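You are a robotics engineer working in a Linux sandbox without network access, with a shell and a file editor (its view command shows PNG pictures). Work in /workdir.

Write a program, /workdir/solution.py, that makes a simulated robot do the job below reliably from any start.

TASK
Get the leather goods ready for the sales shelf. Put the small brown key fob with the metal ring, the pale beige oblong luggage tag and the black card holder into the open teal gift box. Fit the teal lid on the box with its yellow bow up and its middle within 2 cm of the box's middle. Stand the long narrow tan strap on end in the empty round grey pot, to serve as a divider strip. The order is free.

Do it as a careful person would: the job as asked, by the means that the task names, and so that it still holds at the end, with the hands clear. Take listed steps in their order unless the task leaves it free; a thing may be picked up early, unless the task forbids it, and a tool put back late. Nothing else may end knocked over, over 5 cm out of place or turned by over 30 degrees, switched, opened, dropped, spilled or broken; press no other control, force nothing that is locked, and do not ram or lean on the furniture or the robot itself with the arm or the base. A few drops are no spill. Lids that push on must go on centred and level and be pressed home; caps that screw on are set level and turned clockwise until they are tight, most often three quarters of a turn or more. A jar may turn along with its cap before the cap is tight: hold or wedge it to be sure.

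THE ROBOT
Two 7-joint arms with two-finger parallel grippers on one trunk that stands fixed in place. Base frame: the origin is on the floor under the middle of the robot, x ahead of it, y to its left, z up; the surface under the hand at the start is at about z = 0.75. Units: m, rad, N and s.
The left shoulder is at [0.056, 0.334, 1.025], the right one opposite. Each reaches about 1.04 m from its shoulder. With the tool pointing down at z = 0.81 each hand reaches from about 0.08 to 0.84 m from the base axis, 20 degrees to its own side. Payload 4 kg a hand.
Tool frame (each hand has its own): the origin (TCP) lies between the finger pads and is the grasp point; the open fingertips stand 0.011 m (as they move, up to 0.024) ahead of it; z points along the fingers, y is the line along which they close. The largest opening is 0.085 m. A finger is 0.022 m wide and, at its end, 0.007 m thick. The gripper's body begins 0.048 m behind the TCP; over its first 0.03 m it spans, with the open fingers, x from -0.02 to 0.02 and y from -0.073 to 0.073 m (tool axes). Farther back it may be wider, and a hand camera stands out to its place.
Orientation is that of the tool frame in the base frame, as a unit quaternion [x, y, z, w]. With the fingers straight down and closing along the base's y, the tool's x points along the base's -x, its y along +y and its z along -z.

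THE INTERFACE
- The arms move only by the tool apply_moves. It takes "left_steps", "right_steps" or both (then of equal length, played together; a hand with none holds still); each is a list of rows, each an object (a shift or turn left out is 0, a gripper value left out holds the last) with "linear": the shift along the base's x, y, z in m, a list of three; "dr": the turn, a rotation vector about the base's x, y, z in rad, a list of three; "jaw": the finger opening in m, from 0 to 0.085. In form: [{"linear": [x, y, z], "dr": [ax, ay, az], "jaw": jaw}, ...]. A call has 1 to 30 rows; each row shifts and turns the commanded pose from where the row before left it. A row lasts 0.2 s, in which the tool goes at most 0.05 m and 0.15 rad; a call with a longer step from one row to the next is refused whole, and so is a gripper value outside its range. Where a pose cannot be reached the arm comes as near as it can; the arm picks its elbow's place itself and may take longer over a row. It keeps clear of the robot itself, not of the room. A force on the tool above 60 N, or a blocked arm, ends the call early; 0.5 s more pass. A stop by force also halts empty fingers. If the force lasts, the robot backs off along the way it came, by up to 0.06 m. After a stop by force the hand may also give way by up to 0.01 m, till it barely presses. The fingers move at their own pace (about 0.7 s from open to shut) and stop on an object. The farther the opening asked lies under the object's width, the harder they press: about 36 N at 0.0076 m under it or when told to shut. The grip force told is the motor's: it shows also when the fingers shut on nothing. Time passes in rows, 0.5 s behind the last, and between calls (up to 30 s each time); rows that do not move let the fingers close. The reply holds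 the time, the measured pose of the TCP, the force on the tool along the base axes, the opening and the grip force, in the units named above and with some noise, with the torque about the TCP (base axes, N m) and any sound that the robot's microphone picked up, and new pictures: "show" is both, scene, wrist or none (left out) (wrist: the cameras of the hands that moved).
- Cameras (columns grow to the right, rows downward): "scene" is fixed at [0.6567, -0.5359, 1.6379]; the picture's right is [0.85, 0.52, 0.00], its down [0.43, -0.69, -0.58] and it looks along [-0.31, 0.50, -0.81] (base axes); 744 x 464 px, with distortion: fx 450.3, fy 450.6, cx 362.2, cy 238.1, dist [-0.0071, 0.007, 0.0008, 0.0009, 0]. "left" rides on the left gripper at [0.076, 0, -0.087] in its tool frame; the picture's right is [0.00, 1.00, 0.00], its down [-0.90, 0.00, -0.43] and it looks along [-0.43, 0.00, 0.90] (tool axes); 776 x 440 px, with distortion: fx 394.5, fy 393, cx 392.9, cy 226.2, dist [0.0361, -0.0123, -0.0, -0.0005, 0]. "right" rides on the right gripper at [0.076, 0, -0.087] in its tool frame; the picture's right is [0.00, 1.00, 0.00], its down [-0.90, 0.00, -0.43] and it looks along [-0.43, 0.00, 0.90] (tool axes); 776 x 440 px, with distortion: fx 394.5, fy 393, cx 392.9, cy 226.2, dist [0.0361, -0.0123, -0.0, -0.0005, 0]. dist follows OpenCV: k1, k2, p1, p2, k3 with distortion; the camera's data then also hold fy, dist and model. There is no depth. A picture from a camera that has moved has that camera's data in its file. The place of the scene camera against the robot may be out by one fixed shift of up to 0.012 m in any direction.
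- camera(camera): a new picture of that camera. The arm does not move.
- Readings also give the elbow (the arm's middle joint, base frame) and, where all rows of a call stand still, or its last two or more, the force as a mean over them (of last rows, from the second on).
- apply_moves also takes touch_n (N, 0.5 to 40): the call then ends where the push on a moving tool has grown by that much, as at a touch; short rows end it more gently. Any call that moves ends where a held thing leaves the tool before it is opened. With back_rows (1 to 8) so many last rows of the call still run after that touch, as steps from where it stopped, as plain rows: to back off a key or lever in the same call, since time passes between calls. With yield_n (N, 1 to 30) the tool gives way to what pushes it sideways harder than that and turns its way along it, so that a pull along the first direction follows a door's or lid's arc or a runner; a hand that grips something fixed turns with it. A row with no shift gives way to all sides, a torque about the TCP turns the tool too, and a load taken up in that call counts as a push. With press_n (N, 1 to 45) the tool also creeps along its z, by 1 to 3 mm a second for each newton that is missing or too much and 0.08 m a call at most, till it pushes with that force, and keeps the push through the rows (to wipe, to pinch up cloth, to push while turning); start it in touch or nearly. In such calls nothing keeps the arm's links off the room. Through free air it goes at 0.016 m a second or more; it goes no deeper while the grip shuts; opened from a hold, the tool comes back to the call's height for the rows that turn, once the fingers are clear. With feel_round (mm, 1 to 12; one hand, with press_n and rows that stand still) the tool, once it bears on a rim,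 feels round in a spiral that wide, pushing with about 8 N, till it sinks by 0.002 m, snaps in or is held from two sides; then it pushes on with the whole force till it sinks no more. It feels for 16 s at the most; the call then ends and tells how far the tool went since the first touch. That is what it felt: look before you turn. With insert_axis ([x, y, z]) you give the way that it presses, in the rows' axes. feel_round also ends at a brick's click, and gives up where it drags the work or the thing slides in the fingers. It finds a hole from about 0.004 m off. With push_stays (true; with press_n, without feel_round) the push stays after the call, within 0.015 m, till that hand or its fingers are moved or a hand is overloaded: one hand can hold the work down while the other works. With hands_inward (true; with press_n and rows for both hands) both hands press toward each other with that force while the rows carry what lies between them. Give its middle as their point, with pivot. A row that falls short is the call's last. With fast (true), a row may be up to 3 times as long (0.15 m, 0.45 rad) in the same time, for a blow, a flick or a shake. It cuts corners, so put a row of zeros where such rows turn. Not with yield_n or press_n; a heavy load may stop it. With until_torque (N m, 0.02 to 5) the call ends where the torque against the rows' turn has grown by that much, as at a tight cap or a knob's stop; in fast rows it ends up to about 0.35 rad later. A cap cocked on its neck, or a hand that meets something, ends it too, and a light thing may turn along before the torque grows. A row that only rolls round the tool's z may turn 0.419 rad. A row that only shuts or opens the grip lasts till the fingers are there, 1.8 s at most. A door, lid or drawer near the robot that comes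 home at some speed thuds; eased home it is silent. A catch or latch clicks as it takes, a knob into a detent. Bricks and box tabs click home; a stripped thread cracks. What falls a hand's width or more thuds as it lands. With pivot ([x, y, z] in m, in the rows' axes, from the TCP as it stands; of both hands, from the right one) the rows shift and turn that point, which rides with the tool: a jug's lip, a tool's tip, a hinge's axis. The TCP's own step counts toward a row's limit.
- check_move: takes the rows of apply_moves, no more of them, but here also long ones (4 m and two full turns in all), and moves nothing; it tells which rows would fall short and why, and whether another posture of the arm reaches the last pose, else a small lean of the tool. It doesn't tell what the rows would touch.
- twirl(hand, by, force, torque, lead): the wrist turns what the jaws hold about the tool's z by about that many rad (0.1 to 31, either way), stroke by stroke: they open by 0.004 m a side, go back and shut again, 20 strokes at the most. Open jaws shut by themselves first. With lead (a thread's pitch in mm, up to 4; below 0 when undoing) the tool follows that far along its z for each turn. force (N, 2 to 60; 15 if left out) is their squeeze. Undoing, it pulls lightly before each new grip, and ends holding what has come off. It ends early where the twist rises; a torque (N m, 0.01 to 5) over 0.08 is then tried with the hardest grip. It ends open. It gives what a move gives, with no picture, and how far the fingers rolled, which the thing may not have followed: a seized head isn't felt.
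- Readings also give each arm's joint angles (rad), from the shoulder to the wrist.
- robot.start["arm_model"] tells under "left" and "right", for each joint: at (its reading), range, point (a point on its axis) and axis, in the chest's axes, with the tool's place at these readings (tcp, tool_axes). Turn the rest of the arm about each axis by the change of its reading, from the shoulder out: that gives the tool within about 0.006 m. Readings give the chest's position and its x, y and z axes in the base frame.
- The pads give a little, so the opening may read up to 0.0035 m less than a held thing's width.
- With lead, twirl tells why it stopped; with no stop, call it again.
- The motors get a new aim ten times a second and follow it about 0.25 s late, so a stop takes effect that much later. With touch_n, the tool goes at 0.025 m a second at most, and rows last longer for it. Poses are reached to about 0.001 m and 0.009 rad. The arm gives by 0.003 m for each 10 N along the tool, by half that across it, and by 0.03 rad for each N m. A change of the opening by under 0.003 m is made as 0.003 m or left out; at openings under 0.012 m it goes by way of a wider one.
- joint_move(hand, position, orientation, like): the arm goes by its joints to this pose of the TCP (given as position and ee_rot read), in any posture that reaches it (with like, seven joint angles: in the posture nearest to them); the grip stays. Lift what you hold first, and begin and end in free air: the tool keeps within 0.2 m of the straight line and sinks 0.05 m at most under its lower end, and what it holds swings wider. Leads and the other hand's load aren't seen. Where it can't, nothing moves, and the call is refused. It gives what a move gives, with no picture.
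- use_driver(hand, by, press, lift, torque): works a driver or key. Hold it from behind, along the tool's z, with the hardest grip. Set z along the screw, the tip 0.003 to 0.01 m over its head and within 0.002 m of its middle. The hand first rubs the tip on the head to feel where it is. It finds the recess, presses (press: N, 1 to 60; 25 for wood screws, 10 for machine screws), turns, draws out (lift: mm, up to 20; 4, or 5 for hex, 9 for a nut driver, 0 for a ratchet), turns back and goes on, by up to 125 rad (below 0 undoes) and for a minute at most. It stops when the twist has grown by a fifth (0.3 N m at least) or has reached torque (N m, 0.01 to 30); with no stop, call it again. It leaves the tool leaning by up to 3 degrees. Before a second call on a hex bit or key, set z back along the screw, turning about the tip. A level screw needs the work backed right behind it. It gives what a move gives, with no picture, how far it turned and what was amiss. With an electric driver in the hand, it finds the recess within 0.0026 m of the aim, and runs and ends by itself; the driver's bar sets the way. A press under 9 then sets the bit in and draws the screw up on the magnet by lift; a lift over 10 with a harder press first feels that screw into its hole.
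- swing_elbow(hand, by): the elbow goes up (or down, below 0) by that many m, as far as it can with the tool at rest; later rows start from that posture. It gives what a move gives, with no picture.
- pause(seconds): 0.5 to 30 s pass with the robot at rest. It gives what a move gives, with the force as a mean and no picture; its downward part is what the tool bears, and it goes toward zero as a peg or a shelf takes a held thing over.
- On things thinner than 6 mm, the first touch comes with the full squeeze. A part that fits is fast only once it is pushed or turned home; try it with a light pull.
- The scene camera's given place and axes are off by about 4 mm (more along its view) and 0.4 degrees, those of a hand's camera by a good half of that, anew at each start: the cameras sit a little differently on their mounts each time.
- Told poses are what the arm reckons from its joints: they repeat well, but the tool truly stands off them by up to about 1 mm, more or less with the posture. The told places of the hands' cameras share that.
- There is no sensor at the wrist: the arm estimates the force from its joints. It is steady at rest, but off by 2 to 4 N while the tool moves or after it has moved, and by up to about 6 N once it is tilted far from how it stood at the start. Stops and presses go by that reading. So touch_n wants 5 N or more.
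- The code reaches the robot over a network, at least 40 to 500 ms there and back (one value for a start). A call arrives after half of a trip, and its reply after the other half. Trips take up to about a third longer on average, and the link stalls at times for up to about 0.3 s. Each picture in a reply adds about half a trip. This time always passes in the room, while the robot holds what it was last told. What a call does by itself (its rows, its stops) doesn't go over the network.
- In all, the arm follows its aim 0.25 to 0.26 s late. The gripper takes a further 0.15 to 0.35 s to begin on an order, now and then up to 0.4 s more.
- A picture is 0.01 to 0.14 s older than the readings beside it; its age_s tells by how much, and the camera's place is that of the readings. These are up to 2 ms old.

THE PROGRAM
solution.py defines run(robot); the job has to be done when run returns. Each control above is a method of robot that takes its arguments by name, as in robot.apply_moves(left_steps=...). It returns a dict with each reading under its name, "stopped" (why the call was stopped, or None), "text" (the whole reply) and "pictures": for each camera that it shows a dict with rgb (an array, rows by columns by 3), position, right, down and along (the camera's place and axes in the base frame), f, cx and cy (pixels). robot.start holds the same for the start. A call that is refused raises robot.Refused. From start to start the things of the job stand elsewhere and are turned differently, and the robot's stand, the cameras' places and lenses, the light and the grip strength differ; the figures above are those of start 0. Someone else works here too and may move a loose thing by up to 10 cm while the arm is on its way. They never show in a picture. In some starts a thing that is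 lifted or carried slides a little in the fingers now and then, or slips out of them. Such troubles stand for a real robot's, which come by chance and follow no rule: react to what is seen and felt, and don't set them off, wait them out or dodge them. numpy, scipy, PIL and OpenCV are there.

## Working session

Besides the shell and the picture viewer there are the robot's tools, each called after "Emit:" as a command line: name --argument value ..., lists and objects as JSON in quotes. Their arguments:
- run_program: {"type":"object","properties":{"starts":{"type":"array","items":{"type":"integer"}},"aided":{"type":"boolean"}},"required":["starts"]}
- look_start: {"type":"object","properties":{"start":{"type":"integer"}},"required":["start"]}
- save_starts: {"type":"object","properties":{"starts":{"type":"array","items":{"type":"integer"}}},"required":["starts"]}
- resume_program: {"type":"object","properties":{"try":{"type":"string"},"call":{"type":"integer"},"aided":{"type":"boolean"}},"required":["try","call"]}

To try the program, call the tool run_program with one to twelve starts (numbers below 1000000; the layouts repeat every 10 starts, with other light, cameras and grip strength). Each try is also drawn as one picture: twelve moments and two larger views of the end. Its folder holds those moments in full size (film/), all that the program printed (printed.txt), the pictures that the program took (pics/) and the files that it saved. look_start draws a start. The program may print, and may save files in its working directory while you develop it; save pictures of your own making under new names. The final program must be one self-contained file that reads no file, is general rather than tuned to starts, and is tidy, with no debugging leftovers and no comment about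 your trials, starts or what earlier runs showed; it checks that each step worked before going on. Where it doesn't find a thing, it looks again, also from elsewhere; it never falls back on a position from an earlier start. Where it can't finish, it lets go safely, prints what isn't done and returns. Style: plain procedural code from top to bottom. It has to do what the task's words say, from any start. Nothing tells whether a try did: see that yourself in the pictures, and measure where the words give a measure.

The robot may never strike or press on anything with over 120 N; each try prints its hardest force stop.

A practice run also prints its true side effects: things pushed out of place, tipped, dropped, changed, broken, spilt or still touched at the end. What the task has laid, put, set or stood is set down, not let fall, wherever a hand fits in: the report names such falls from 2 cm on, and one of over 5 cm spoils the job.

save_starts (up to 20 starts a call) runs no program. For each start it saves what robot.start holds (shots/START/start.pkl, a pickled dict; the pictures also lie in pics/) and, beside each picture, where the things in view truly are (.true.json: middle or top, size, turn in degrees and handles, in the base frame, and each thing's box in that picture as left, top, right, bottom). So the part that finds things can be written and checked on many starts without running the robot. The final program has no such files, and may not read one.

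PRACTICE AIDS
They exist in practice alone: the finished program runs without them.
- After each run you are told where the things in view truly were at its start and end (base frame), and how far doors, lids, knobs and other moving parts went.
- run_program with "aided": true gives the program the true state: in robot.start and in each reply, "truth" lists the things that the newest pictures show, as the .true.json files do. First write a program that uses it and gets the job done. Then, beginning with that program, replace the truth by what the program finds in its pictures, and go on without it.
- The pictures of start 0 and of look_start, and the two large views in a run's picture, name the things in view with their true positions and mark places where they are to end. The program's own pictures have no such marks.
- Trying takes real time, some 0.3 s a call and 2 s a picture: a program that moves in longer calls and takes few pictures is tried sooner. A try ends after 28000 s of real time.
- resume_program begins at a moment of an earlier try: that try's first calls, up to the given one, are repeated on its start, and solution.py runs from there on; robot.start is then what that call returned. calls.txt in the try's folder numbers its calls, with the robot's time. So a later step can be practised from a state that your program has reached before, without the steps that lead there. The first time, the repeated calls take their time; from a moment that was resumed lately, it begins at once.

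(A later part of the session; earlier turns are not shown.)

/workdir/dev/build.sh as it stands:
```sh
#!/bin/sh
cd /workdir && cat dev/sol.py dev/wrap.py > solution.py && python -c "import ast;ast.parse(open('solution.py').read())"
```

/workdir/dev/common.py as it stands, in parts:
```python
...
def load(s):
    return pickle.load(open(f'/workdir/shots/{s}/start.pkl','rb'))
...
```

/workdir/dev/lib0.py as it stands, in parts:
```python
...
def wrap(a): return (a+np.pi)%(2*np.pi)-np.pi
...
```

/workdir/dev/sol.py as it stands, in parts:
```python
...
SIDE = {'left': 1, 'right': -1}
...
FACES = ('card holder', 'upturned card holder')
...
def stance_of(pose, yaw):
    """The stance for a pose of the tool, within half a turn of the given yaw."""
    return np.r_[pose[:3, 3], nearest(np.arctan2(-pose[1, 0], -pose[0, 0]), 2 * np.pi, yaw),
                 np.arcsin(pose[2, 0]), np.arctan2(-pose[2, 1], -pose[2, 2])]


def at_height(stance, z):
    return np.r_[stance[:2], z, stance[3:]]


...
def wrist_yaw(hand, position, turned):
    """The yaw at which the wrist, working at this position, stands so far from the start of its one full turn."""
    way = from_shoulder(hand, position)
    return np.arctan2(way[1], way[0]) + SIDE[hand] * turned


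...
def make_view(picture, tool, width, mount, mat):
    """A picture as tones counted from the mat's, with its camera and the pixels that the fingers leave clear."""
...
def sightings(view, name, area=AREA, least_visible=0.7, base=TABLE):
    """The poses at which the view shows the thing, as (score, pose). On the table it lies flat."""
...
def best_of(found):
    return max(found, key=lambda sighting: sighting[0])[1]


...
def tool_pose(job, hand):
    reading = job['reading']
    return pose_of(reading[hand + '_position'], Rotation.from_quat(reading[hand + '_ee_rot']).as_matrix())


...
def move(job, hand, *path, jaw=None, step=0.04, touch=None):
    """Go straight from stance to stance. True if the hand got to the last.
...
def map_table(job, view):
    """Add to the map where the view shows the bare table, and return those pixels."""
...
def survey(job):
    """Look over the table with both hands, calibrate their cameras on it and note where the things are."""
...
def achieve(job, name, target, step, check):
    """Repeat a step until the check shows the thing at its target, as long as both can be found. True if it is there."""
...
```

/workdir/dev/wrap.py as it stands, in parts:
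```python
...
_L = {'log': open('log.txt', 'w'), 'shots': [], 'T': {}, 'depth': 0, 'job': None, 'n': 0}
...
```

```bash
cd /workdir; python dev/ev.py 022; cat > dev/x4.py <<'EOF'

def _run(robot):
    job = {'robot': robot, 'reading': robot.start, 'aim': {}, 'mount': {}, 'mat': {}, 'survey': [], 'surveyed': {},
           'table': False, 'where': {}, 'loads': {}, 'failed': [], 'slid': [], 'moved': {'card holder'}}
    for hand in SIDE:
        job['aim'][hand] = stance_of(tool_pose(job, hand), SIDE[hand] * 2.0)
    survey(job)
    found = [s for v in job['survey'] for s in sightings(v, FACES[1])]
    job['where'].pop(FACES[0], None); job['where'][FACES[1]] = job['surveyed'][FACES[1]] = best_of(found)
    print(achieve(job, FACES[1], 'box', pack, lies_in_box))
EOF
cat dev/sol.py dev/wrap.py dev/x4.py > solution.py; awk '$2>=304 && $2<=313' runs/019_start127/calls.txt
```

```text
130 65:holder+ 72:shifted OK 114:tag+ OK 163:fob+ OK 205:lid? 217:lid? 245:lid+ OK 282:slide 301:strap? 332:strap+ OK
131 51:slide 72:holder? 93:holder? 105:search-holder 110:holder? 134:holder+ OK 169:slide 191:tag? 214:tag+ OK 265:fob+ OK 314:lid+ OK 368:strap+ OK
132 72:holder+ OK 124:tag+ OK 170:fob+ 177:shifted OK 222:lid+ OK 276:strap+ OK
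133 56:holder+ 64:shifted OK 102:tag+ OK 146:fob? 160:fob? 185:fob+ OK 230:lid+ OK 279:strap+ OK
134 61:holder+ OK 109:tag+ 112:LOST[0.8843] 112:back no 128:tag? 152:tag+ 154:LOST[0.8844] 154:back no 168:tag? no 197:tag+ OK 240:fob+ 247:shifted OK 286:lid+ OK 335:strap+ OK
135 66:holder+ OK 100:slide 121:tag? 145:tag+ 151:LOST[0.884] 151:back no 166:tag? no 176:slide 198:tag? 224:tag+ OK 272:fob+ OK 318:lid? 349:lid+ OK 414:strap+ 424:LOST[0.8086] 424:back 445:search-strap 450:strap? 480:strap+ OK
136 62:holder? 73:search-holder 82:holder? 107:holder+ OK 154:tag+ OK 203:fob+ OK 249:lid+ OK 298:strap+ OK
137 71:holder+ OK 127:tag+ OK 180:fob+ OK 228:lid+ OK 288:strap+ OK
138 77:holder+ 84:shifted OK 135:tag+ OK 186:fob+ 193:shifted OK 239:lid+ OK 295:strap+ 301:LOST[0.8095] 301:back 338:strap+ OK
139 69:holder+ OK relay 124:tag? 124:back 163:tag+ 167:LOST[0.8841] 167:back 177:tag? 202:tag+ OK 254:fob+ OK 302:lid+ OK 358:strap+ 368:LOST[0.8092] 368:back 382:strap? 409:strap+ OK
153 305.3 s apply_moves
154 307.8 s apply_moves
155 308.1 s check_move
156 310.6 s apply_moves
157 312.0 s pause
158 312.3 s camera
```

Emit:
resume_program --try "019_start128" --call 184 --aided true

```text
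start 128: the program ran to its end; ended at 448 s after 71 calls; force stops 0; side effects: none; picture: runs/023_start128/film.png
truly, at the start (base frame, m): leather key fob middle [0.443, 0.379, 0.753], turned 62.0 degrees; gift box top [0.328, 0.048, 0.754], turned 16.0 degrees; leather luggage tag middle [0.483, -0.307, 0.751], turned 66.0 degrees; plain card holder middle [0.329, 0.264, 0.753], turned 149.0 degrees; box lid middle [0.518, -0.011, 0.776], turned -32.0 degrees; gift box middle [0.328, 0.048, 0.798], turned 16.0 degrees; leather strap middle [0.322, -0.155, 0.751], turned 80.0 degrees; rivet press lever middle [0.728, 0.334, 1.039], turned to -0.0 degrees (shut 0.0, open 55.0); rivet press ram middle [0.69, 0.3, 0.895], slid to -0.0 (shut 0.0, open 0.026); brown whisker middle [0.588, 0.205, 0.756], turned -62.0 degrees; brush pot middle [0.596, -0.218, 0.792], turned 146.0 degrees; crooked brown whisker middle [0.609, 0.209, 0.756], turned 144.0 degrees; brown nose middle [0.601, 0.181, 0.755], turned 96.0 degrees; brown cat holder middle [0.593, 0.18, 0.753], turned 96.0 degrees; brown whisker middle [0.594, 0.155, 0.756], turned 74.0 degrees; nylon mallet middle [0.643, 0.414, 0.77], turned -1.0 degrees
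truly, at the end (base frame, m): leather key fob middle [0.443, 0.379, 0.753], turned 62.0 degrees; gift box top [0.326, 0.048, 0.754], turned 16.0 degrees; leather luggage tag middle [0.483, -0.307, 0.751], turned 66.0 degrees; plain card holder middle [0.324, 0.049, 0.756], turned -162.0 degrees; box lid middle [0.518, -0.011, 0.776], turned -32.0 degrees; gift box middle [0.326, 0.048, 0.798], turned 16.0 degrees; leather strap middle [0.322, -0.155, 0.751], turned 80.0 degrees; brush pot top [0.596, -0.218, 0.754], turned 146.0 degrees; brown whisker middle [0.594, 0.155, 0.756], turned 74.0 degrees; brown cat holder middle [0.593, 0.18, 0.753], turned 96.0 degrees; brown whisker middle [0.588, 0.205, 0.756], turned -62.0 degrees; brown nose middle [0.601, 0.181, 0.755], turned 96.0 degrees; brown whisker middle [0.613, 0.157, 0.756], turned -62.0 degrees; crooked brown whisker middle [0.609, 0.209, 0.756], turned 144.0 degrees; brush pot middle [0.596, -0.218, 0.792], turned 146.0 degrees; memo pad middle [0.688, 0.057, 0.754], turned 136.0 degrees
truly, parts that move: rivet press lever turns from 0 (shut) to 55 (open) degrees: -0 at the start, -0 to -0 on the way, -0 at the end; rivet press ram slides from 0 (shut) to 26 (open) mm: -0 at the start, -0 to -0 on the way, -0 at the end; hot stamp lever turns from 0 (shut) to 55 (open) degrees: -0 at the start, -0 to -0 on the way, -0 at the end; hot stamp ram slides from 0 (shut) to 26 (open) mm: -0 at the start, -0 to -0 on the way, -0 at the end
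True
```

```bash
cd /workdir; tail -22 runs/023_start128/log.txt | sed -E 's/J \[[^]]*\]//; s/off \[[^]]*\]//' | cut -c1-220; grep -E "in_fingers|fit (card|key|lugg)" runs/022_start13[0238]/log.txt | grep -B1 in_fingers | grep -v "^--" | sed 's/runs.022_start//; s/.log.txt//' | cut -c1-150
```

```text
  409   shot 12 left [0.335 0.214 0.9903 0.2594 0 0]  w 0.0852  TRUE card holder [0.344, 0.214, 0.752] y-164 t177
  409   sight upturned card holder (0.7531 P(0.3428 0.2145 0.7500|15.6 -0.0 -0.0)) (0.7295 P(0.3435 0.2145 0.7500|-166.9 0.0 0.0))
  409   = choose_grasp  left upturned card holder -> [0.3787 0.2245 0.7644 0.272 0.4 0]
  421   = lower  left [0.3787 0.2245 0.7644 0.272 0.4 0] 0.006 -> -0.0006286
  422   shot 13 left [0.3793 0.2246 0.7638 0.272 0.4 0]  w 0.0852 
  422   fit upturned card holder (P(0.3427 0.2142 0.7500|16.6 -0.0 -0.0) 0.8298 1)
  425   = close_on  left upturned card holder [0.3787 0.2245 0.7644 0.272 0.4 0] -> True
  425   = take  upturned card holder box -> left
  425   > bring
  425    path left 16 rows [0.38 0.22 0.94 0.27 0.4] [0.33 0.22 0.94 0.28 0.2] [0.31 0.17 0.94 0.28 0] [0.34 0.05 0.94 0.28 0] .. [0.34 0.05 0.94 0.28 0]
  429    
  429   < bring -> [0.3416 0.055 0.8284 0.2801 0 0]
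  430   shot 14 left [0.3421 0.0552 0.9408 0.2801 0 0]  w 0.0748  TRUE card holder [0.315, 0.047, 0.912] y-162 t157
  430   fit upturned card holder (P(0.3136 0.0468 0.9091|17.9 -22.9 -0.9) 0.7365 1)
  430   = in_fingers  upturned card holder P(0.0283 0.0000 0.0312|178.9 22.9 179.5) -> P(0.0297 -0.0001 0.0317|178.2 22.9 179.2)
  430   fit box (P(0.3266 0.0483 0.7500|15.6 -0.0 0.0) 0.8913 0.6438)
  442   = lower  left [0.3416 0.0525 0.8384 0.2717 0 0] 0.014 -> -0.01533
  445  < pack -> None
  447  shot 15 left [0.3261 0.0492 0.989 0.2717 0 0]  w 0.0848  TRUE card holder [0.324, 0.049, 0.756] y-162 t177 TRUE box [0.326, 0.048, 0.798] y16 t0
  447  sight lid (0.625 P(0.5176 -0.0099 0.7500|147.5 0.0 0.0))
  447  = lies_in_box  upturned card holder -> True
  447  = achieve  upturned card holder box   -> True
130:   72   fit card holder (P(0.4857 0.1144 0.8657|155.1 0.0 -2.1) 0.4737 0.8485)
130:   72   = in_fingers  card holder P(0.0000 0.0000 0.0207|-179.8 -0.1 178.2) -> None
130:  122   fit luggage tag (P(0.4830 0.1113 0.8647|154.8 0.2 -0.2) 0.7078 0.7578)
130:  122   = in_fingers  luggage tag P(0.0001 0.0000 0.0196|180.0 -0.1 179.9) -> P(0.0004 -0.0001 0.0196|179.5 -0.1 179.9)
130:  169   fit key fob (P(0.4818 0.1124 0.8654|67.8 0.1 0.2) 0.6388 0.5435)
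130:  169   = in_fingers  key fob P(0.0010 0.0000 0.0245|179.5 0.0 -179.9) -> P(-0.0003 0.0010 0.0245|176.6 0.0 -179.9)
130:  250   = in_fingers  lid P(0.0000 0.0000 0.0519|-172.4 0.0 179.8) -> P(-0.0001 -0.0003 0.0517|-172.5 0.2 179.8)
132:   79   fit card holder (P(0.5878 0.1054 0.8649|-133.8 -0.1 -1.8) 0.8008 0.8485)
132:   79   = in_fingers  card holder P(-0.0005 0.0000 0.0202|-179.7 -0.0 178.2) -> P(-0.0009 -0.0004 0.0202|180.0 -0.0 178.2)
132:  130   fit luggage tag (P(0.5889 0.1008 0.8650|45.5 -0.2 -0.2) 0.9898 0.7656)
132:  130   = in_fingers  luggage tag P(0.0011 0.0000 0.0190|180.0 -0.0 180.0) -> P(0.0018 0.0007 0.0190|179.6 -0.0 -180.0)
132:  177   fit key fob (P(0.5885 0.1042 0.8669|137.9 -0.0 -0.2) 0 0.2391)
132:  177   = in_fingers  key fob P(0.0003 0.0000 0.0238|179.8 0.1 179.9) -> None
132:  227   = in_fingers  lid P(-0.0018 0.0000 0.0532|7.4 -0.2 180.0) -> P(-0.0019 -0.0001 0.0531|7.5 -0.8 180.0)
133:   64   fit card holder (P(0.5407 0.1511 0.8645|44.4 0.0 -1.5) 0.4969 0.8687)
133:   64   = in_fingers  card holder P(0.0006 0.0000 0.0202|-179.8 -0.0 178.5) -> None
133:  110   fit luggage tag (P(0.5406 0.1517 0.8654|45.5 -0.1 -0.1) 0.8797 0.7578)
133:  110   = in_fingers  luggage tag P(0.0005 0.0000 0.0192|-0.2 0.1 180.0) -> P(0.0008 0.0003 0.0192|-0.4 0.1 180.0)
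133:  192   fit key fob (P(0.5420 0.1521 0.8664|132.2 0.2 -0.2) 0.6494 0.6087)
133:  192   = in_fingers  key fob P(0.0003 0.0000 0.0243|-178.9 -0.3 -180.0) -> P(-0.0004 -0.0013 0.0243|-177.1 -0.3 -180.0)
133:  235   = in_fingers  lid P(-0.0001 0.0000 0.0534|-172.8 -0.2 -179.9) -> P(-0.0005 -0.0006 0.0543|-172.8 -0.2 -179.9)
138:   84   fit card holder (P(0.3277 0.0520 0.8648|150.3 0.2 -1.8) 0.2824 0.8485)
138:   84   = in_fingers  card holder P(0.0003 0.0000 0.0203|-179.7 0.0 178.2) -> None
138:  143   fit luggage tag (P(0.3252 0.0489 0.8649|151.2 -0.1 0.1) 0.898 0.7656)
138:  143   = in_fingers  luggage tag P(0.0016 0.0000 0.0188|-0.1 0.0 179.8) -> P(0.0016 0.0003 0.0188|-0.3 0.0 179.8)
138:  193   fit key fob (P(0.3340 0.0524 0.8658|45.0 -0.0 -0.4) 0 0.4783)
138:  193   = in_fingers  key fob P(-0.0005 0.0000 0.0244|-178.5 -0.0 179.7) -> None
138:  244   = in_fingers  lid P(-0.0012 0.0000 0.0547|7.4 -0.3 179.4) -> P(-0.0001 0.0007 0.0529|7.4 -0.6 179.4)
```

Emit:
resume_program --try "019_start127" --call 158 --aided true

```text
start 127: the program ran to its end; ended at 411 s after 54 calls; force stops 0; side effects: none; picture: runs/024_start127/film.png
truly, at the start (base frame, m): leather key fob middle [0.581, 0.233, 0.753], turned -30.0 degrees; gift box top [0.59, 0.1, 0.754], turned 90.0 degrees; leather luggage tag middle [0.576, -0.4, 0.751], turned 101.0 degrees; plain card holder middle [0.417, 0.386, 0.753], turned 37.0 degrees; box lid middle [0.685, -0.242, 0.776], turned 175.0 degrees; gift box middle [0.59, 0.1, 0.798], turned 90.0 degrees; leather strap middle [0.435, -0.058, 0.751], turned -10.0 degrees; brush pot top [0.433, -0.318, 0.754], turned -129.0 degrees; brush pot middle [0.433, -0.318, 0.792], turned -129.0 degrees; brown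 whisker middle [0.688, 0.205, 0.756], turned -62.0 degrees; brown whisker middle [0.694, 0.155, 0.756], turned 74.0 degrees; brown nose middle [0.701, 0.181, 0.755], turned 96.0 degrees; brown cat holder middle [0.693, 0.18, 0.753], turned 96.0 degrees; rivet press ram middle [0.79, 0.3, 0.895], slid to -0.0 (shut 0.0, open 0.026); crooked brown whisker middle [0.709, 0.209, 0.756], turned 144.0 degrees; brown whisker middle [0.713, 0.157, 0.756], turned -62.0 degrees
truly, at the end (base frame, m): leather key fob middle [0.581, 0.233, 0.753], turned -30.0 degrees; gift box top [0.59, 0.1, 0.754], turned 90.0 degrees; leather luggage tag middle [0.576, -0.4, 0.751], turned 101.0 degrees; plain card holder middle [0.591, 0.096, 0.756], turned 90.0 degrees; box lid middle [0.685, -0.242, 0.776], turned 175.0 degrees; gift box middle [0.59, 0.1, 0.798], turned 90.0 degrees; leather strap middle [0.435, -0.058, 0.751], turned -10.0 degrees; brush pot top [0.433, -0.318, 0.754], turned -129.0 degrees; brown whisker middle [0.694, 0.155, 0.756], turned 74.0 degrees; brown whisker middle [0.713, 0.157, 0.756], turned -62.0 degrees; brown nose middle [0.701, 0.181, 0.755], turned 96.0 degrees; brown cat holder middle [0.693, 0.18, 0.753], turned 96.0 degrees; brown whisker middle [0.688, 0.205, 0.756], turned -62.0 degrees; crooked brown whisker middle [0.709, 0.209, 0.756], turned 144.0 degrees; rivet press ram middle [0.79, 0.3, 0.895], slid to -0.0 (shut 0.0, open 0.026); memo pad middle [0.788, 0.057, 0.754], turned 136.0 degrees
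truly, parts that move: rivet press ram slides from 0 (shut) to 26 (open) mm: -0 at the start, -0 to -0 on the way, -0 at the end; rivet press lever turns from 0 (shut) to 55 (open) degrees: -0 at the start, -0 to -0 on the way, -0 at the end
True
```

```bash
cd /workdir; cat dev/rs.py | head -30; cat > dev/x5.py <<'EOF'

def _run(robot):
    d = _pk.load(open('/workdir/runs/%s/shots.pkl' % SRC, 'rb')); S = d['shots']
    job = {'robot': robot, 'reading': robot.start, 'aim': {}, 'mount': d['mount'], 'mat': d['mat'], 'survey': [], 'surveyed': dict(S[10]['where']),
           'table': False, 'where': dict(S[10]['where']), 'loads': {}, 'failed': [], 'slid': [], 'moved': set(MOVED)}
    _L['job'] = job
    for i in range(6):
        pass
    for s in [s for h in SIDE for s in [s for s in S[:10] if s['hand'] == h][:3]]:
        v = make_view({**s['pic'], 'rgb': cv2.imdecode(s['pic']['png'], 1)}, s['tool'], s['w'], d['mount'][s['hand']], d['mat'][s['hand']])
        v['bare'] = map_table(job, v); job['survey'].append(v)
    job['where'] = dict(S[SHOT]['where']); _L['shots'] += S[:11]
    for hand in SIDE:
        p = tool_pose(job, hand); job['aim'][hand] = stance_of(p, wrist_yaw(hand, p[:3, 3], np.pi))
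    print(achieve(job, *ARGS))
EOF
cat > dev/bres.sh <<'EOF'
#!/bin/sh
# bres.sh RUN SHOT NAME
cd /workdir
case "$3" in strap) A="('strap','pot',stand_strap,strap_stands)";; lid) A="('lid','box',close_box,lid_is_on)";; *) A="('$3','box',pack,lies_in_box)";; esac
(cat dev/sol.py dev/wrap.py; echo "SRC='$1'; SHOT=$2; MOVED=['$3']+(['lid'] if '$3'=='strap' else []); ARGS=$A"; cat dev/x5.py) > solution.py
t=$(grep -E "shot $2 " runs/$1/log.txt | awk '{print $1}'); awk -v t=$t '$2>=t-1.2 && $2<=t+1 && $4=="camera"' runs/$1/calls.txt
EOF
grep -E "TRUE key fob.*t17" runs/019_start12[035]/log.txt | sed -E 's/J \[[^]]*\]//; s/off \[[^]]*\]//' | awk -F: '!s[$1]++' | cut -c1-200; sh dev/bres.sh 019_start122 80 "key fob"
```

```text
import sys, pickle, importlib, numpy as np, cv2
sys.path.insert(0,'/workdir/dev')
import sol
from sol import *
np.set_printoptions(precision=4, suppress=True, linewidth=200)
class Run:
    def __init__(s, name):
        s.d = pickle.load(open(f'/workdir/runs/{name}/shots.pkl','rb')); s.shots = s.d['shots']
    def rgb(s, i): return cv2.imdecode(s.shots[i]['pic']['png'], 1)
    def view(s, i):
        sh = s.shots[i]; p = dict(sh['pic']); p['rgb'] = s.rgb(i)
        return sol.make_view(p, sh['tool'], sh['w'], s.d['mount'][sh['hand']], s.d['mat'][sh['hand']])
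def sv(name, im): cv2.imwrite(f'/workdir/view/{name}.png', np.ascontiguousarray(im[..., ::-1]))
def tile(ims, cols=2, scale=1):
    ims = [cv2.resize(i, None, fx=scale, fy=scale, interpolation=cv2.INTER_AREA) if scale != 1 else i for i in ims]
    while len(ims) % cols: ims.append(np.zeros_like(ims[0]))
    return np.vstack([np.hstack(ims[i:i+cols]) for i in range(0, len(ims), cols)])
def label(im, t):
    im = im.copy(); cv2.putText(im, str(t), (6, 22), 0, 0.7, (255, 0, 0), 2); return im
def draw(im, view, pts, col=(255,0,255), r=1):
    for p in sol.project(view, pts): cv2.circle(im, (int(round(p[0]*16)), int(round(p[1]*16))), r*16, col, -1, cv2.LINE_AA, 4)
    return im
if __name__ == '__main__':
    r = Run(sys.argv[1]); ids = [int(a) for a in sys.argv[2:]]
    sv('s', tile([label(r.rgb(i), i) for i in ids], 2 if len(ids) < 7 else 3, 1 if len(ids) < 7 else 0.66))
def edges(im,v,name,pose,reach):
    e,t,a,pm,vis,f=find_edges(v,THINGS[name],pose,reach)
    draw(im,v,carry(pose,e),(255,0,255),1)
    for p in t[f]: cv2.circle(im,(int(p[0]),int(p[1])),1,(255,255,0),-1)
    return im
runs/019_start120/log.txt:  810  shot 71 left [0.4856 0.1072 0.9892 0.332 0 0]  w 0.0847  TRUE key fob [0.464, 0.194, 0.754] y-147 t175
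runs/019_start123/log.txt: 1018  shot 85 left [0.5398 0.1483 0.9901 1.575 0 0]  w 0.0851  TRUE key fob [0.458, 0.117, 0.754] y79 t175
runs/019_start125/log.txt:  724  shot 72 left [0.5395 0.1007 0.9902 3.142 0 0]  w 0.0851  TRUE key fob [0.536, 0.191, 0.754] y164 t175
532 1200.5 s camera
```

Emit:
resume_program --try "019_start122" --call 532 --aided true

```text
start 122: the program ran to its end; ended at 2211 s after 599 calls; force stops 0; side effects: whisker brown was pushed out of place; picture: runs/025_start122/film.png
truly, at the start (base frame, m): leather key fob middle [0.386, 0.355, 0.753], turned 179.0 degrees; gift box top [0.59, 0.1, 0.754], turned 90.0 degrees; leather luggage tag middle [0.434, -0.137, 0.751], turned -45.0 degrees; plain card holder middle [0.523, 0.244, 0.753], turned -88.0 degrees; box lid middle [0.612, -0.141, 0.776], turned 179.0 degrees; gift box middle [0.59, 0.1, 0.798], turned 90.0 degrees; leather strap middle [0.402, 0.027, 0.751], turned -10.0 degrees; brush pot top [0.457, -0.386, 0.754], turned -147.0 degrees; brush pot middle [0.457, -0.386, 0.792], turned -147.0 degrees; rivet press lever middle [0.828, 0.334, 1.039], turned to -0.0 degrees (shut 0.0, open 55.0)
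truly, at the end (base frame, m): leather key fob middle [0.683, 0.175, 0.755], turned -92.0 degrees; gift box top [0.586, 0.056, 0.754], turned 87.0 degrees; leather luggage tag middle [0.595, 0.068, 0.76], turned 79.0 degrees; plain card holder middle [0.582, 0.05, 0.757], turned 131.0 degrees; box lid middle [0.612, -0.141, 0.776], turned 179.0 degrees; gift box middle [0.586, 0.056, 0.798], turned 87.0 degrees; leather strap middle [0.383, 0.13, 0.751], turned -6.0 degrees; brush pot top [0.457, -0.386, 0.754], turned -147.0 degrees; brown whisker middle [0.721, 0.161, 0.756], turned 42.0 degrees; brown cat holder middle [0.71, 0.195, 0.753], turned 97.0 degrees; memo pad middle [0.788, 0.057, 0.754], turned 136.0 degrees; pattern sheet middle [0.788, 0.046, 0.75], its own corners [[0.852, 0.049, 0.752], [0.806, 0.107, 0.75], [0.723, 0.042, 0.75], [0.769, -0.016, 0.75]], 100% lying open; rivet press ram middle [0.79, 0.3, 0.895], slid to -0.0 (shut 0.0, open 0.026); brush pot middle [0.457, -0.386, 0.792], turned -147.0 degrees; leather patch middle [0.787, -0.103, 0.756], turned 105.0 degrees; leather patch middle [0.788, -0.101, 0.753], turned 104.0 degrees
truly, parts that move: rivet press lever turns from 0 (shut) to 55 (open) degrees: -0 at the start, -0 to -0 on the way, -0 at the end; rivet press ram slides from 0 (shut) to 26 (open) mm: -0 at the start, -0 to -0 on the way, -0 at the end
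False
```

```bash
cd /workdir; python dev/ev.py 025 900; grep -E "TRUE key|lower|holds|make_room  " runs/025_start122/log.txt | sed -E 's/J \[[^]]*\]//; s/off \[[^]]*\]//' | cut -c1-170 | head -40
```

```text
122 1210:search-fob 1214:fob? no 1246:short 1246:fob? no 1283:short 1289:fob? 1289:back no 1309:search-fob 1314:slide 1341:fob? 1352:fob? no 1384:short 1394:fob+ 1401:short noroute 1401:back no 1417:search-fob 1434:fob? no 1465:short 1474:fob? 1474:back no 1492:search-fob 1515:slide 1515:fob? 1537:search-fob 1561:slide 1561:fob? 1583:search-fob 1607:slide 1607:fob? 1628:search-fob 1651:slide 1651:fob? 1673:search-fob 1697:slide 1697:fob? 1722:search-fob 1746:slide 1746:fob? 1767:search-fob 1790:slide 1790:fob? 1811:search-fob 1835:slide 1835:fob? 1859:search-fob 1882:slide 1882:fob? 1904:search-fob 1927:slide 1927:fob? 1948:search-fob 1971:slide 1971:fob? 1994:search-fob 2018:slide 2018:fob? 2039:search-fob 2063:slide 2063:fob? 2085:search-fob 2108:slide 2108:fob? 2129:search-fob 2152:slide 2152:fob? 2173:search-fob 2196:slide 2196:fob? no
 1210   shot 11 left [0.5859 0.0711 0.9909 0.5436 0 0]  w 0.0853  TRUE key fob [0.655, 0.163, 0.754] y-100 t3 TRUE luggage tag [0.595, 0.068, 0.76] y79 t177 TRUE strap [0
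 1246   = lower  left [0.6543 0.1558 0.7748 1.382 0.2 0] 0.006 -> inf
 1283   = lower  left [0.654 0.1547 0.7748 4.527 -0.2 0] 0.006 -> 0.004051
 1289   = holds  left key fob -> False
 1297  shot 18 left [0.5844 0.0564 0.9851 4.52 0 0]  w 0.0853  TRUE key fob [0.658, 0.162, 0.755] y-92 t6
 1314   > make_room  left key fob
 1333    = lower  left [0.6557 0.1547 0.7794 0.9189 0.3 0] 0.008 -> 0.002995
 1352   shot 21 left [0.632 0.2142 0.9887 4.654 0 0]  w 0.0853  TRUE key fob [0.646, 0.189, 0.755] y-102 t3
 1384   = lower  left [0.645 0.1819 0.7748 1.328 0.2 0] 0.006 -> 0.001651
 1386   shot 24 left [0.6489 0.1808 0.7765 1.327 0.1993 0.0273]  w 0.0372  TRUE key fob [0.646, 0.189, 0.756] y-102 t8
 1408  shot 25 left [0.586 0.056 0.9901 0.7321 0 0]  w 0.0853  TRUE key fob [0.668, 0.176, 0.755] y-90 t5
 1465   = lower  left [0.6689 0.1696 0.7748 1.542 0.2 0] 0.006 -> 0.002151
 1467   shot 32 left [0.6734 0.1687 0.7769 1.539 0.2008 0.0231]  w 0.0376  TRUE key fob [0.668, 0.176, 0.755] y-91 t7
 1474   = holds  left key fob -> False
 1483  shot 33 left [0.5846 0.0533 0.9934 1.539 0 0]  w 0.0853  TRUE key fob [0.683, 0.175, 0.755] y-92 t6
 1515    > make_room  left key fob 0.023
 1561    > make_room  left key fob 0.023
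 1607    > make_room  left key fob 0.023
 1651    > make_room  left key fob 0.023
 1697    > make_room  left key fob 0.023
 1746    > make_room  left key fob 0.023
 1790    > make_room  left key fob 0.023
 1835    > make_room  left key fob 0.023
 1882    > make_room  left key fob 0.023
 1927    > make_room  left key fob 0.023
 1971    > make_room  left key fob 0.028
 2018    > make_room  left key fob 0.023
 2063    > make_room  left key fob 0.023
 2108    > make_room  left key fob 0.023
 2152    > make_room  left key fob 0.028
 2196    > make_room  left key fob 0.023
```

```bash
cd /workdir; awk '$2>=1228 && $2<=1248' runs/025_start122/calls.txt; grep -A3 -B6 "^ 1246.*SHORT" runs/025_start122/log.txt | cut -c1-330; cat > dev/x6.py <<'EOF'

def run(robot):
    job={'robot':robot,'reading':robot.start,'aim':{}}
    h='left'; p=tool_pose(job,h); job['aim'][h]=stance_of(p,1.4); print(job['aim'][h])
    st=np.array([0.6543,0.1558,0.7748,1.382,0.2,0])
    move(job,h,at_height(st,0.79),step=0.01)
    for z in np.arange(0.786,0.769,-0.002):
        r=robot.apply_moves(left_steps=[{'linear':[0,0,-0.002]},{'linear':[0,0,0]},{'linear':[0,0,0]}]); job['reading']=r
        print('%.3f'%z,np.round(stance_of(tool_pose(job,h),1.4),4),r['left_force'],r['left_wrist_torque'],r['left_gripper_width'],r['left_elbow'],r['stopped'])
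        if z<0.776 and z>0.773: robot.camera(camera='scene'); robot.camera(camera='left')
EOF
cat dev/sol.py dev/x6.py > solution.py
```

```text
546 1228.3 s pause
547 1228.8 s camera
548 1229.6 s check_move
549 1231.5 s apply_moves
550 1238.4 s apply_moves
551 1241.0 s apply_moves
552 1242.5 s apply_moves
553 1244.4 s apply_moves
554 1245.9 s apply_moves
 1218  = lies_in_box  key fob -> False
 1218  > pack  key fob
 1223   = choose_grasp  left key fob -> [0.6551 0.1556 0.7748 1.369 0.2 0]
 1228   shot 14 left [0.6543 0.1508 0.9895 1.369 0 0] off [0.1 -0.3 -0.5] w 0.0853 J [0.2 0.8 -0.4 0.8 0.3 1.5 1.3]
 1228   sight key fob (0.7023 P(0.6534 0.1513 0.7500|79.2 0.0 -0.0))
 1228   = choose_grasp  left key fob -> [0.6543 0.1558 0.7748 1.382 0.2 0]
 1246   = move  left [0.6543 0.1558 0.7746 1.382 0.2 0] -> False SHORT left joints allow a turn about the tool's z of: [1.92, -5.236][-0.016, 1.047, -0.449, 1.148, 0.223, 0.974, 1.419][-0.55, 0.035, -0.471, 1.59, 0.019, 1.522, 2.019] [0.6601 0.1537 0.7783 1.382 0.1997 0.0247]
 1246   = lower  left [0.6543 0.1558 0.7748 1.382 0.2 0] 0.006 -> inf
 1246   = close_on  left key fob [0.6543 0.1558 0.7748 1.382 0.2 0] -> False
 1246   = take  key fob box -> None
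```

Emit:
resume_program --try "025_start122" --call 549 --aided true

```text
start 122: the program ran to its end; ended at 1251 s after 12 calls; force stops 0; side effects: brown holder is still touched; picture: runs/026_start122/film.png
truly, at the start (base frame, m): leather key fob middle [0.386, 0.355, 0.753], turned 179.0 degrees; gift box top [0.59, 0.1, 0.754], turned 90.0 degrees; leather luggage tag middle [0.434, -0.137, 0.751], turned -45.0 degrees; plain card holder middle [0.523, 0.244, 0.753], turned -88.0 degrees; box lid middle [0.612, -0.141, 0.776], turned 179.0 degrees; gift box middle [0.59, 0.1, 0.798], turned 90.0 degrees; leather strap middle [0.402, 0.027, 0.751], turned -10.0 degrees; brush pot top [0.457, -0.386, 0.754], turned -147.0 degrees; brush pot middle [0.457, -0.386, 0.792], turned -147.0 degrees; rivet press lever middle [0.828, 0.334, 1.039], turned to -0.0 degrees (shut 0.0, open 55.0)
truly, at the end (base frame, m): leather key fob middle [0.655, 0.163, 0.754], turned -100.0 degrees; gift box top [0.586, 0.056, 0.754], turned 87.0 degrees; leather luggage tag middle [0.595, 0.068, 0.76], turned 79.0 degrees; plain card holder middle [0.582, 0.05, 0.757], turned 131.0 degrees; box lid middle [0.612, -0.141, 0.776], turned 179.0 degrees; gift box middle [0.586, 0.056, 0.798], turned 87.0 degrees; leather strap middle [0.383, 0.13, 0.751], turned -6.0 degrees; brush pot top [0.457, -0.386, 0.754], turned -147.0 degrees; brown whisker middle [0.694, 0.155, 0.756], turned 74.0 degrees; brown cat holder middle [0.693, 0.18, 0.753], turned 96.0 degrees; brown nose middle [0.701, 0.181, 0.755], turned 96.0 degrees; brown whisker middle [0.713, 0.157, 0.756], turned -62.0 degrees; brown whisker middle [0.688, 0.205, 0.756],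 turned -62.0 degrees; memo pad middle [0.788, 0.057, 0.754], turned 136.0 degrees; pattern sheet middle [0.788, 0.046, 0.75], its own corners [[0.852, 0.049, 0.752], [0.806, 0.107, 0.75], [0.723, 0.042, 0.75], [0.769, -0.016, 0.75]], 100% lying open; rivet press ram middle [0.79, 0.3, 0.895], slid to -0.0 (shut 0.0, open 0.026)
truly, parts that move: rivet press lever turns from 0 (shut) to 55 (open) degrees: -0 at the start, -0 to -0 on the way, -0 at the end; rivet press ram slides from 0 (shut) to 26 (open) mm: -0 at the start, -0 to -0 on the way, -0 at the end
[ 6.54000000e-01  1.55500000e-01  9.29900000e-01  1.38443396e+00
  2.02116995e-01 -1.03286243e-03]
0.786 [ 0.6546  0.1552  0.7875  1.3846  0.2008 -0.0026] [0.7, -1.4, -0.2] [0.26, 0.29, -0.06] 0.0363 [0.4211, 0.3421, 1.241] None
0.784 [ 0.6546  0.1556  0.7854  1.3846  0.2008 -0.0026] [0.4, -1.7, 0.0] [0.28, 0.24, -0.08] 0.0363 [0.4212, 0.342, 1.2398] None
0.782 [ 0.6547  0.1551  0.7836  1.3846  0.2008 -0.0026] [0.8, -1.0, 0.7] [0.22, 0.35, -0.11] 0.0363 [0.422, 0.3422, 1.239] None
0.780 [ 0.6548  0.1552  0.7818  1.3846  0.2008 -0.0026] [1.2, -0.8, -0.8] [0.12, 0.33, 0.07] 0.0363 [0.423, 0.342, 1.2381] None
0.778 [6.5500e-01 1.5530e-01 7.8060e-01 1.3859e+00 2.0050e-01 1.0000e-04] [1.2, -1.0, 0.7] [0.11, 0.36, 0.02] 0.0363 [0.423, 0.342, 1.2381] None
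0.776 [0.6558 0.1551 0.7801 1.3869 0.2004 0.0028] [0.9, -1.3, 4.0] [0.17, 0.28, 0.0] 0.0363 [0.423, 0.342, 1.2381] None
0.774 [0.6557 0.1552 0.78   1.3837 0.2001 0.006 ] [1.6, -2.0, 3.9] [0.19, 0.34, -0.01] 0.0363 [0.423, 0.342, 1.2381] None
0.772 [0.6564 0.1552 0.7796 1.3833 0.2011 0.0104] [1.8, -1.1, 7.8] [0.14, 0.05, 0.02] 0.0367 [0.423, 0.342, 1.2381] None
0.770 [0.6579 0.1547 0.7789 1.383  0.2008 0.0133] [3.0, -1.6, 8.1] [0.14, 0.04, -0.06] 0.0376 [0.423, 0.342, 1.2381] None
```

```bash
cd /workdir; sh dev/bres.sh 019_start120 71 "key fob"
```

```text
484 810.5 s camera
```

Emit:
resume_program --try "019_start120" --call 484 --aided true

```text
start 120: the program ran to its end; ended at 961 s after 80 calls; force stops 0; side effects: none; picture: runs/027_start120/film.png
truly, at the start (base frame, m): leather key fob middle [0.584, 0.253, 0.753], turned -170.0 degrees; gift box top [0.482, 0.11, 0.754], turned -161.0 degrees; leather luggage tag middle [0.448, -0.125, 0.751], turned 32.0 degrees; plain card holder middle [0.461, 0.365, 0.753], turned 125.0 degrees; box lid middle [0.645, -0.113, 0.776], turned -92.0 degrees; gift box middle [0.482, 0.11, 0.798], turned -161.0 degrees; leather strap middle [0.505, -0.003, 0.751], turned 85.0 degrees; brush pot top [0.492, -0.356, 0.754], turned -87.0 degrees; brush pot middle [0.492, -0.356, 0.792], turned -87.0 degrees; rivet press lever middle [0.828, 0.334, 1.039], turned to -0.0 degrees (shut 0.0, open 55.0)
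truly, at the end (base frame, m): leather key fob middle [0.489, 0.118, 0.765], turned -116.0 degrees; gift box top [0.485, 0.108, 0.754], turned -161.0 degrees; leather luggage tag middle [0.481, 0.112, 0.76], turned -25.0 degrees; plain card holder middle [0.493, 0.105, 0.757], turned -114.0 degrees; box lid middle [0.648, -0.114, 0.776], turned -93.0 degrees; gift box middle [0.485, 0.108, 0.798], turned -161.0 degrees; leather strap middle [0.494, -0.173, 0.751], turned 109.0 degrees; brush pot top [0.492, -0.356, 0.754], turned -87.0 degrees; brown whisker middle [0.694, 0.155, 0.756], turned 74.0 degrees; brown whisker middle [0.688, 0.204, 0.756], turned -62.0 degrees; brown cat holder middle [0.694, 0.18, 0.753], turned 96.0 degrees; brown whisker middle [0.713, 0.157, 0.756], turned -62.0 degrees; brush pot middle [0.492, -0.356, 0.792], turned -87.0 degrees; rivet press ram middle [0.79, 0.3, 0.895], slid to -0.0 (shut 0.0, open 0.026); memo pad middle [0.788, 0.056, 0.754], turned 136.0 degrees; pattern sheet middle [0.788, 0.046, 0.75], its own corners [[0.852, 0.049, 0.752], [0.806, 0.107, 0.75], [0.723, 0.042, 0.75], [0.769, -0.016, 0.75]], 100% lying open
truly, parts that move: rivet press lever turns from 0 (shut) to 55 (open) degrees: -0 at the start, -0 to -0 on the way, -0 at the end; rivet press ram slides from 0 (shut) to 26 (open) mm: -0 at the start, -0 to -0 on the way, -0 at the end; hot stamp ram slides from 0 (shut) to 26 (open) mm: -0 at the start, -0 to -0 on the way, -0 at the end
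True
```

```bash
cd /workdir; python dev/ev.py 027 900; grep -E "TRUE key" runs/027_start120/log.txt | sed -E 's/.*(TRUE key[^T]*).*/\1/'; sh dev/bres.sh 019_start123 85 "key fob"
```

```text
120 817:search-fob 833:fob? no 848:slide 872:fob? 882:fob? no 894:slide 916:fob? 939:fob+ OK
TRUE key fob [0.464, 0.194, 0.754] y-147 t175 
TRUE key fob [0.46, 0.205, 0.754] y-149 t175
TRUE key fob [0.522, 0.264, 0.754] y-149 t175
TRUE key fob [0.488, 0.119, 0.869] y-115 t175
TRUE key fob [0.489, 0.118, 0.765] y-116 t175 
517 1018.0 s camera
```

Emit:
resume_program --try "019_start123" --call 517 --aided true

```text
start 123: the program ran to its end; ended at 1267 s after 110 calls; force stops 0; side effects: none; picture: runs/028_start123/film.png
truly, at the start (base frame, m): leather key fob middle [0.365, 0.418, 0.753], turned 142.0 degrees; gift box top [0.54, 0.15, 0.754], turned 90.0 degrees; leather luggage tag middle [0.372, -0.369, 0.751], turned -63.0 degrees; plain card holder middle [0.413, 0.268, 0.753], turned 84.0 degrees; box lid middle [0.452, -0.074, 0.776], turned 14.0 degrees; gift box middle [0.54, 0.15, 0.798], turned 90.0 degrees; leather strap middle [0.348, -0.026, 0.751], turned 158.0 degrees; brush pot top [0.7, -0.2, 0.754], turned 50.0 degrees; rivet press lever middle [0.778, 0.384, 1.039], turned to -0.0 degrees (shut 0.0, open 55.0); brush pot middle [0.7, -0.2, 0.792], turned 50.0 degrees; rivet press ram middle [0.74, 0.35, 0.895], slid to -0.0 (shut 0.0, open 0.026)
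truly, at the end (base frame, m): leather key fob middle [0.532, 0.141, 0.766], turned 45.0 degrees; gift box top [0.541, 0.15, 0.754], turned 90.0 degrees; leather luggage tag middle [0.541, 0.151, 0.761], turned -45.0 degrees; plain card holder middle [0.539, 0.153, 0.757], turned 46.0 degrees; box lid middle [0.453, -0.074, 0.776], turned 14.0 degrees; gift box middle [0.541, 0.15, 0.798], turned 90.0 degrees; leather strap middle [0.309, 0.054, 0.751], turned 161.0 degrees; brush pot top [0.7, -0.2, 0.754], turned 50.0 degrees; brown whisker middle [0.644, 0.205, 0.756], turned 74.0 degrees; brown whisker middle [0.663, 0.207, 0.756], turned -62.0 degrees; brown nose middle [0.651, 0.231, 0.755], turned 96.0 degrees; brown cat holder middle [0.644, 0.23, 0.753], turned 96.0 degrees; brown whisker middle [0.638, 0.254, 0.756], turned -62.0 degrees; crooked brown whisker middle [0.659, 0.259, 0.756], turned 144.0 degrees; rivet press ram middle [0.74, 0.35, 0.895], slid to -0.0 (shut 0.0, open 0.026); memo pad middle [0.738, 0.106, 0.754], turned 136.0 degrees
truly, parts that move: rivet press lever turns from 0 (shut) to 55 (open) degrees: -0 at the start, -0 to -0 on the way, -0 at the end; rivet press ram slides from 0 (shut) to 26 (open) mm: -0 at the start, -0 to -0 on the way, -0 at the end
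True
```

```bash
cd /workdir; python dev/ev.py 028 900; grep -E "TRUE key" runs/028_start123/log.txt | sed -E 's/.*(TRUE key[^T]*).*/\1/'; sh dev/bres.sh 019_start122 53 "luggage tag"
```

```text
123 1028:fob? no 1043:slide 1066:fob? 1080:fob? no 1095:slide 1118:fob? 1132:fob? no 1143:slide 1167:fob? 1177:fob? no 1192:slide 1214:fob? 1242:fob+ OK
TRUE key fob [0.458, 0.117, 0.754] y79 t175 
TRUE key fob [0.458, 0.117, 0.754] y81 t175
TRUE key fob [0.44, 0.116, 0.754] y81 t175
TRUE key fob [0.413, 0.053, 0.754] y82 t175
TRUE key fob [0.531, 0.139, 0.871] y45 t175
TRUE key fob [0.532, 0.141, 0.766] y45 t174
315 686.3 s camera
```

Emit:
resume_program --try "019_start122" --call 315 --aided true

```text
start 122: the program ran to its end; ended at 917 s after 101 calls; force stops 0; side effects: none; picture: runs/029_start122/film.png
truly, at the start (base frame, m): leather key fob middle [0.386, 0.355, 0.753], turned 179.0 degrees; gift box top [0.59, 0.1, 0.754], turned 90.0 degrees; leather luggage tag middle [0.434, -0.137, 0.751], turned -45.0 degrees; plain card holder middle [0.523, 0.244, 0.753], turned -88.0 degrees; box lid middle [0.612, -0.141, 0.776], turned 179.0 degrees; gift box middle [0.59, 0.1, 0.798], turned 90.0 degrees; leather strap middle [0.402, 0.027, 0.751], turned -10.0 degrees; brush pot top [0.457, -0.386, 0.754], turned -147.0 degrees; brush pot middle [0.457, -0.386, 0.792], turned -147.0 degrees; rivet press lever middle [0.828, 0.334, 1.039], turned to -0.0 degrees (shut 0.0, open 55.0)
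truly, at the end (base frame, m): leather key fob middle [0.386, 0.355, 0.753], turned 179.0 degrees; gift box top [0.586, 0.056, 0.754], turned 87.0 degrees; leather luggage tag middle [0.586, 0.056, 0.761], turned -48.0 degrees; plain card holder middle [0.581, 0.053, 0.757], turned 131.0 degrees; box lid middle [0.612, -0.141, 0.776], turned 179.0 degrees; gift box middle [0.586, 0.056, 0.798], turned 87.0 degrees; leather strap middle [0.418, -0.011, 0.751], turned -10.0 degrees; brush pot top [0.457, -0.386, 0.754], turned -147.0 degrees; brown whisker middle [0.694, 0.155, 0.756], turned 74.0 degrees; brown whisker middle [0.713, 0.157, 0.756], turned -62.0 degrees; brown nose middle [0.701, 0.181, 0.755], turned 96.0 degrees; brown cat holder middle [0.693, 0.18, 0.753], turned 96.0 degrees; brown whisker middle [0.688, 0.205, 0.756], turned -62.0 degrees; pattern sheet middle [0.788, 0.046, 0.75], its own corners [[0.852, 0.049, 0.752], [0.806, 0.107, 0.75], [0.723, 0.042, 0.75], [0.769, -0.016, 0.75]], 100% lying open; rivet press ram middle [0.79, 0.3, 0.895], slid to -0.0 (shut 0.0, open 0.026); brush pot middle [0.457, -0.386, 0.792], turned -147.0 degrees
truly, parts that move: rivet press lever turns from 0 (shut) to 55 (open) degrees: -0 at the start, -0 to -0 on the way, -0 at the end; rivet press ram slides from 0 (shut) to 26 (open) mm: -0 at the start, -0 to -0 on the way, -0 at the end
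True
```

```bash
cd /workdir; python dev/ev.py 029 900; grep -E "TRUE lugg" runs/029_start122/log.txt | sed -E 's/.*(TRUE lugg.*)/\1/' | cut -c1-150; sh dev/bres.sh 019_start123 123 "strap"
```

```text
122 695:search-tag 706:tag? 740:tag? 740:back 776:tag? 776:back 780:short no 799:slide 822:tag? 851:tag? 851:back 889:tag+ OK
TRUE luggage tag [0.427, 0.049, 0.754] y-3 t4 TRUE strap [0.402, 0.027, 0.751] y-10 t0 TRUE card holder [0.581, 0.053, 0.757] y131 t0 TRUE lid [0.612,
TRUE luggage tag [0.442, 0.047, 0.754] y-2 t3 TRUE strap [0.41, 0.026, 0.751] y-11 t0
TRUE luggage tag [0.464, 0.047, 0.753] y1 t3 TRUE strap [0.415, 0.026, 0.751] y-10 t0
TRUE luggage tag [0.464, -0.041, 0.753] y0 t2 TRUE strap [0.417, -0.011, 0.751] y-10 t0
TRUE luggage tag [0.471, -0.042, 0.751] y0 t0
TRUE luggage tag [0.585, 0.056, 0.862] y-47 t0
TRUE luggage tag [0.586, 0.056, 0.761] y-48 t3
770 1570.4 s camera
```

Emit:
resume_program --try "019_start123" --call 770 --aided true

```text
start 123: the program ran to its end; ended at 1949 s after 181 calls; force stops 0; side effects: none; picture: runs/030_start123/film.png
truly, at the start (base frame, m): leather key fob middle [0.365, 0.418, 0.753], turned 142.0 degrees; gift box top [0.54, 0.15, 0.754], turned 90.0 degrees; leather luggage tag middle [0.372, -0.369, 0.751], turned -63.0 degrees; plain card holder middle [0.413, 0.268, 0.753], turned 84.0 degrees; box lid middle [0.452, -0.074, 0.776], turned 14.0 degrees; gift box middle [0.54, 0.15, 0.798], turned 90.0 degrees; leather strap middle [0.348, -0.026, 0.751], turned 158.0 degrees; brush pot top [0.7, -0.2, 0.754], turned 50.0 degrees; rivet press lever middle [0.778, 0.384, 1.039], turned to -0.0 degrees (shut 0.0, open 55.0); brush pot middle [0.7, -0.2, 0.792], turned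 50.0 degrees; rivet press ram middle [0.74, 0.35, 0.895], slid to -0.0 (shut 0.0, open 0.026)
truly, at the end (base frame, m): leather key fob middle [0.412, 0.108, 0.754], turned 77.0 degrees; gift box top [0.542, 0.15, 0.754], turned 90.0 degrees; leather luggage tag middle [0.541, 0.151, 0.761], turned -45.0 degrees; plain card holder middle [0.539, 0.153, 0.757], turned 46.0 degrees; box lid middle [0.542, 0.15, 0.847], turned 90.0 degrees; gift box middle [0.542, 0.15, 0.798], turned 90.0 degrees; leather strap middle [0.711, -0.215, 0.817], turned 34.0 degrees; brush pot top [0.7, -0.2, 0.754], turned 49.0 degrees; brush pot middle [0.7, -0.2, 0.792], turned 49.0 degrees; leather patch middle [0.737, -0.054, 0.756], turned 105.0 degrees; leather patch middle [0.737, -0.055, 0.754], turned 106.0 degrees; leather patch middle [0.737, -0.055, 0.752], turned 107.0 degrees; leather patch middle [0.738, -0.051, 0.753], turned 104.0 degrees; double-sided tape roll middle [0.852, -0.254, 0.762], turned 90.0 degrees; ruler middle [0.91, -0.111, 0.751], turned 39.0 degrees; thread spool middle [0.829, 0.032, 0.774], turned 58.0 degrees
truly, parts that move: rivet press lever turns from 0 (shut) to 55 (open) degrees: -0 at the start, -0 to -0 on the way, -0 at the end; rivet press ram slides from 0 (shut) to 26 (open) mm: -0 at the start, -0 to -0 on the way, -0 at the end
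True
```

```bash
cd /workdir; python dev/ev.py 030 900; grep -E "TRUE strap" runs/030_start123/log.txt | sed -E 's/.*(TRUE strap[^T]*).*/\1/' | cut -c1-150; sh dev/build.sh
```

```text
123 1588:strap? 1617:strap? 1617:back 1653:strap? 1670:slide 1691:strap? 1720:short 1720:strap? 1752:short 1752:strap? 1771:slide 1792:strap? 1822:strap? 1822:back 1857:strap? 1874:slide 1893:strap? 1920:strap+ OK
TRUE strap [0.57, -0.363, 0.751] y-172 t0 
TRUE strap [0.578, -0.362, 0.751] y-179 t0
TRUE strap [0.584, -0.347, 0.751] y179 t0
TRUE strap [0.58, -0.348, 0.751] y-180 t0
TRUE strap [0.566, -0.335, 0.751] y-180 t0
TRUE strap [0.712, -0.213, 0.818] y35 t78
TRUE strap [0.711, -0.215, 0.817] y34 t77
```

```bash
cd /workdir; cp dev/sol.py dev/sol_v7.py
```

```text
(no output)
```

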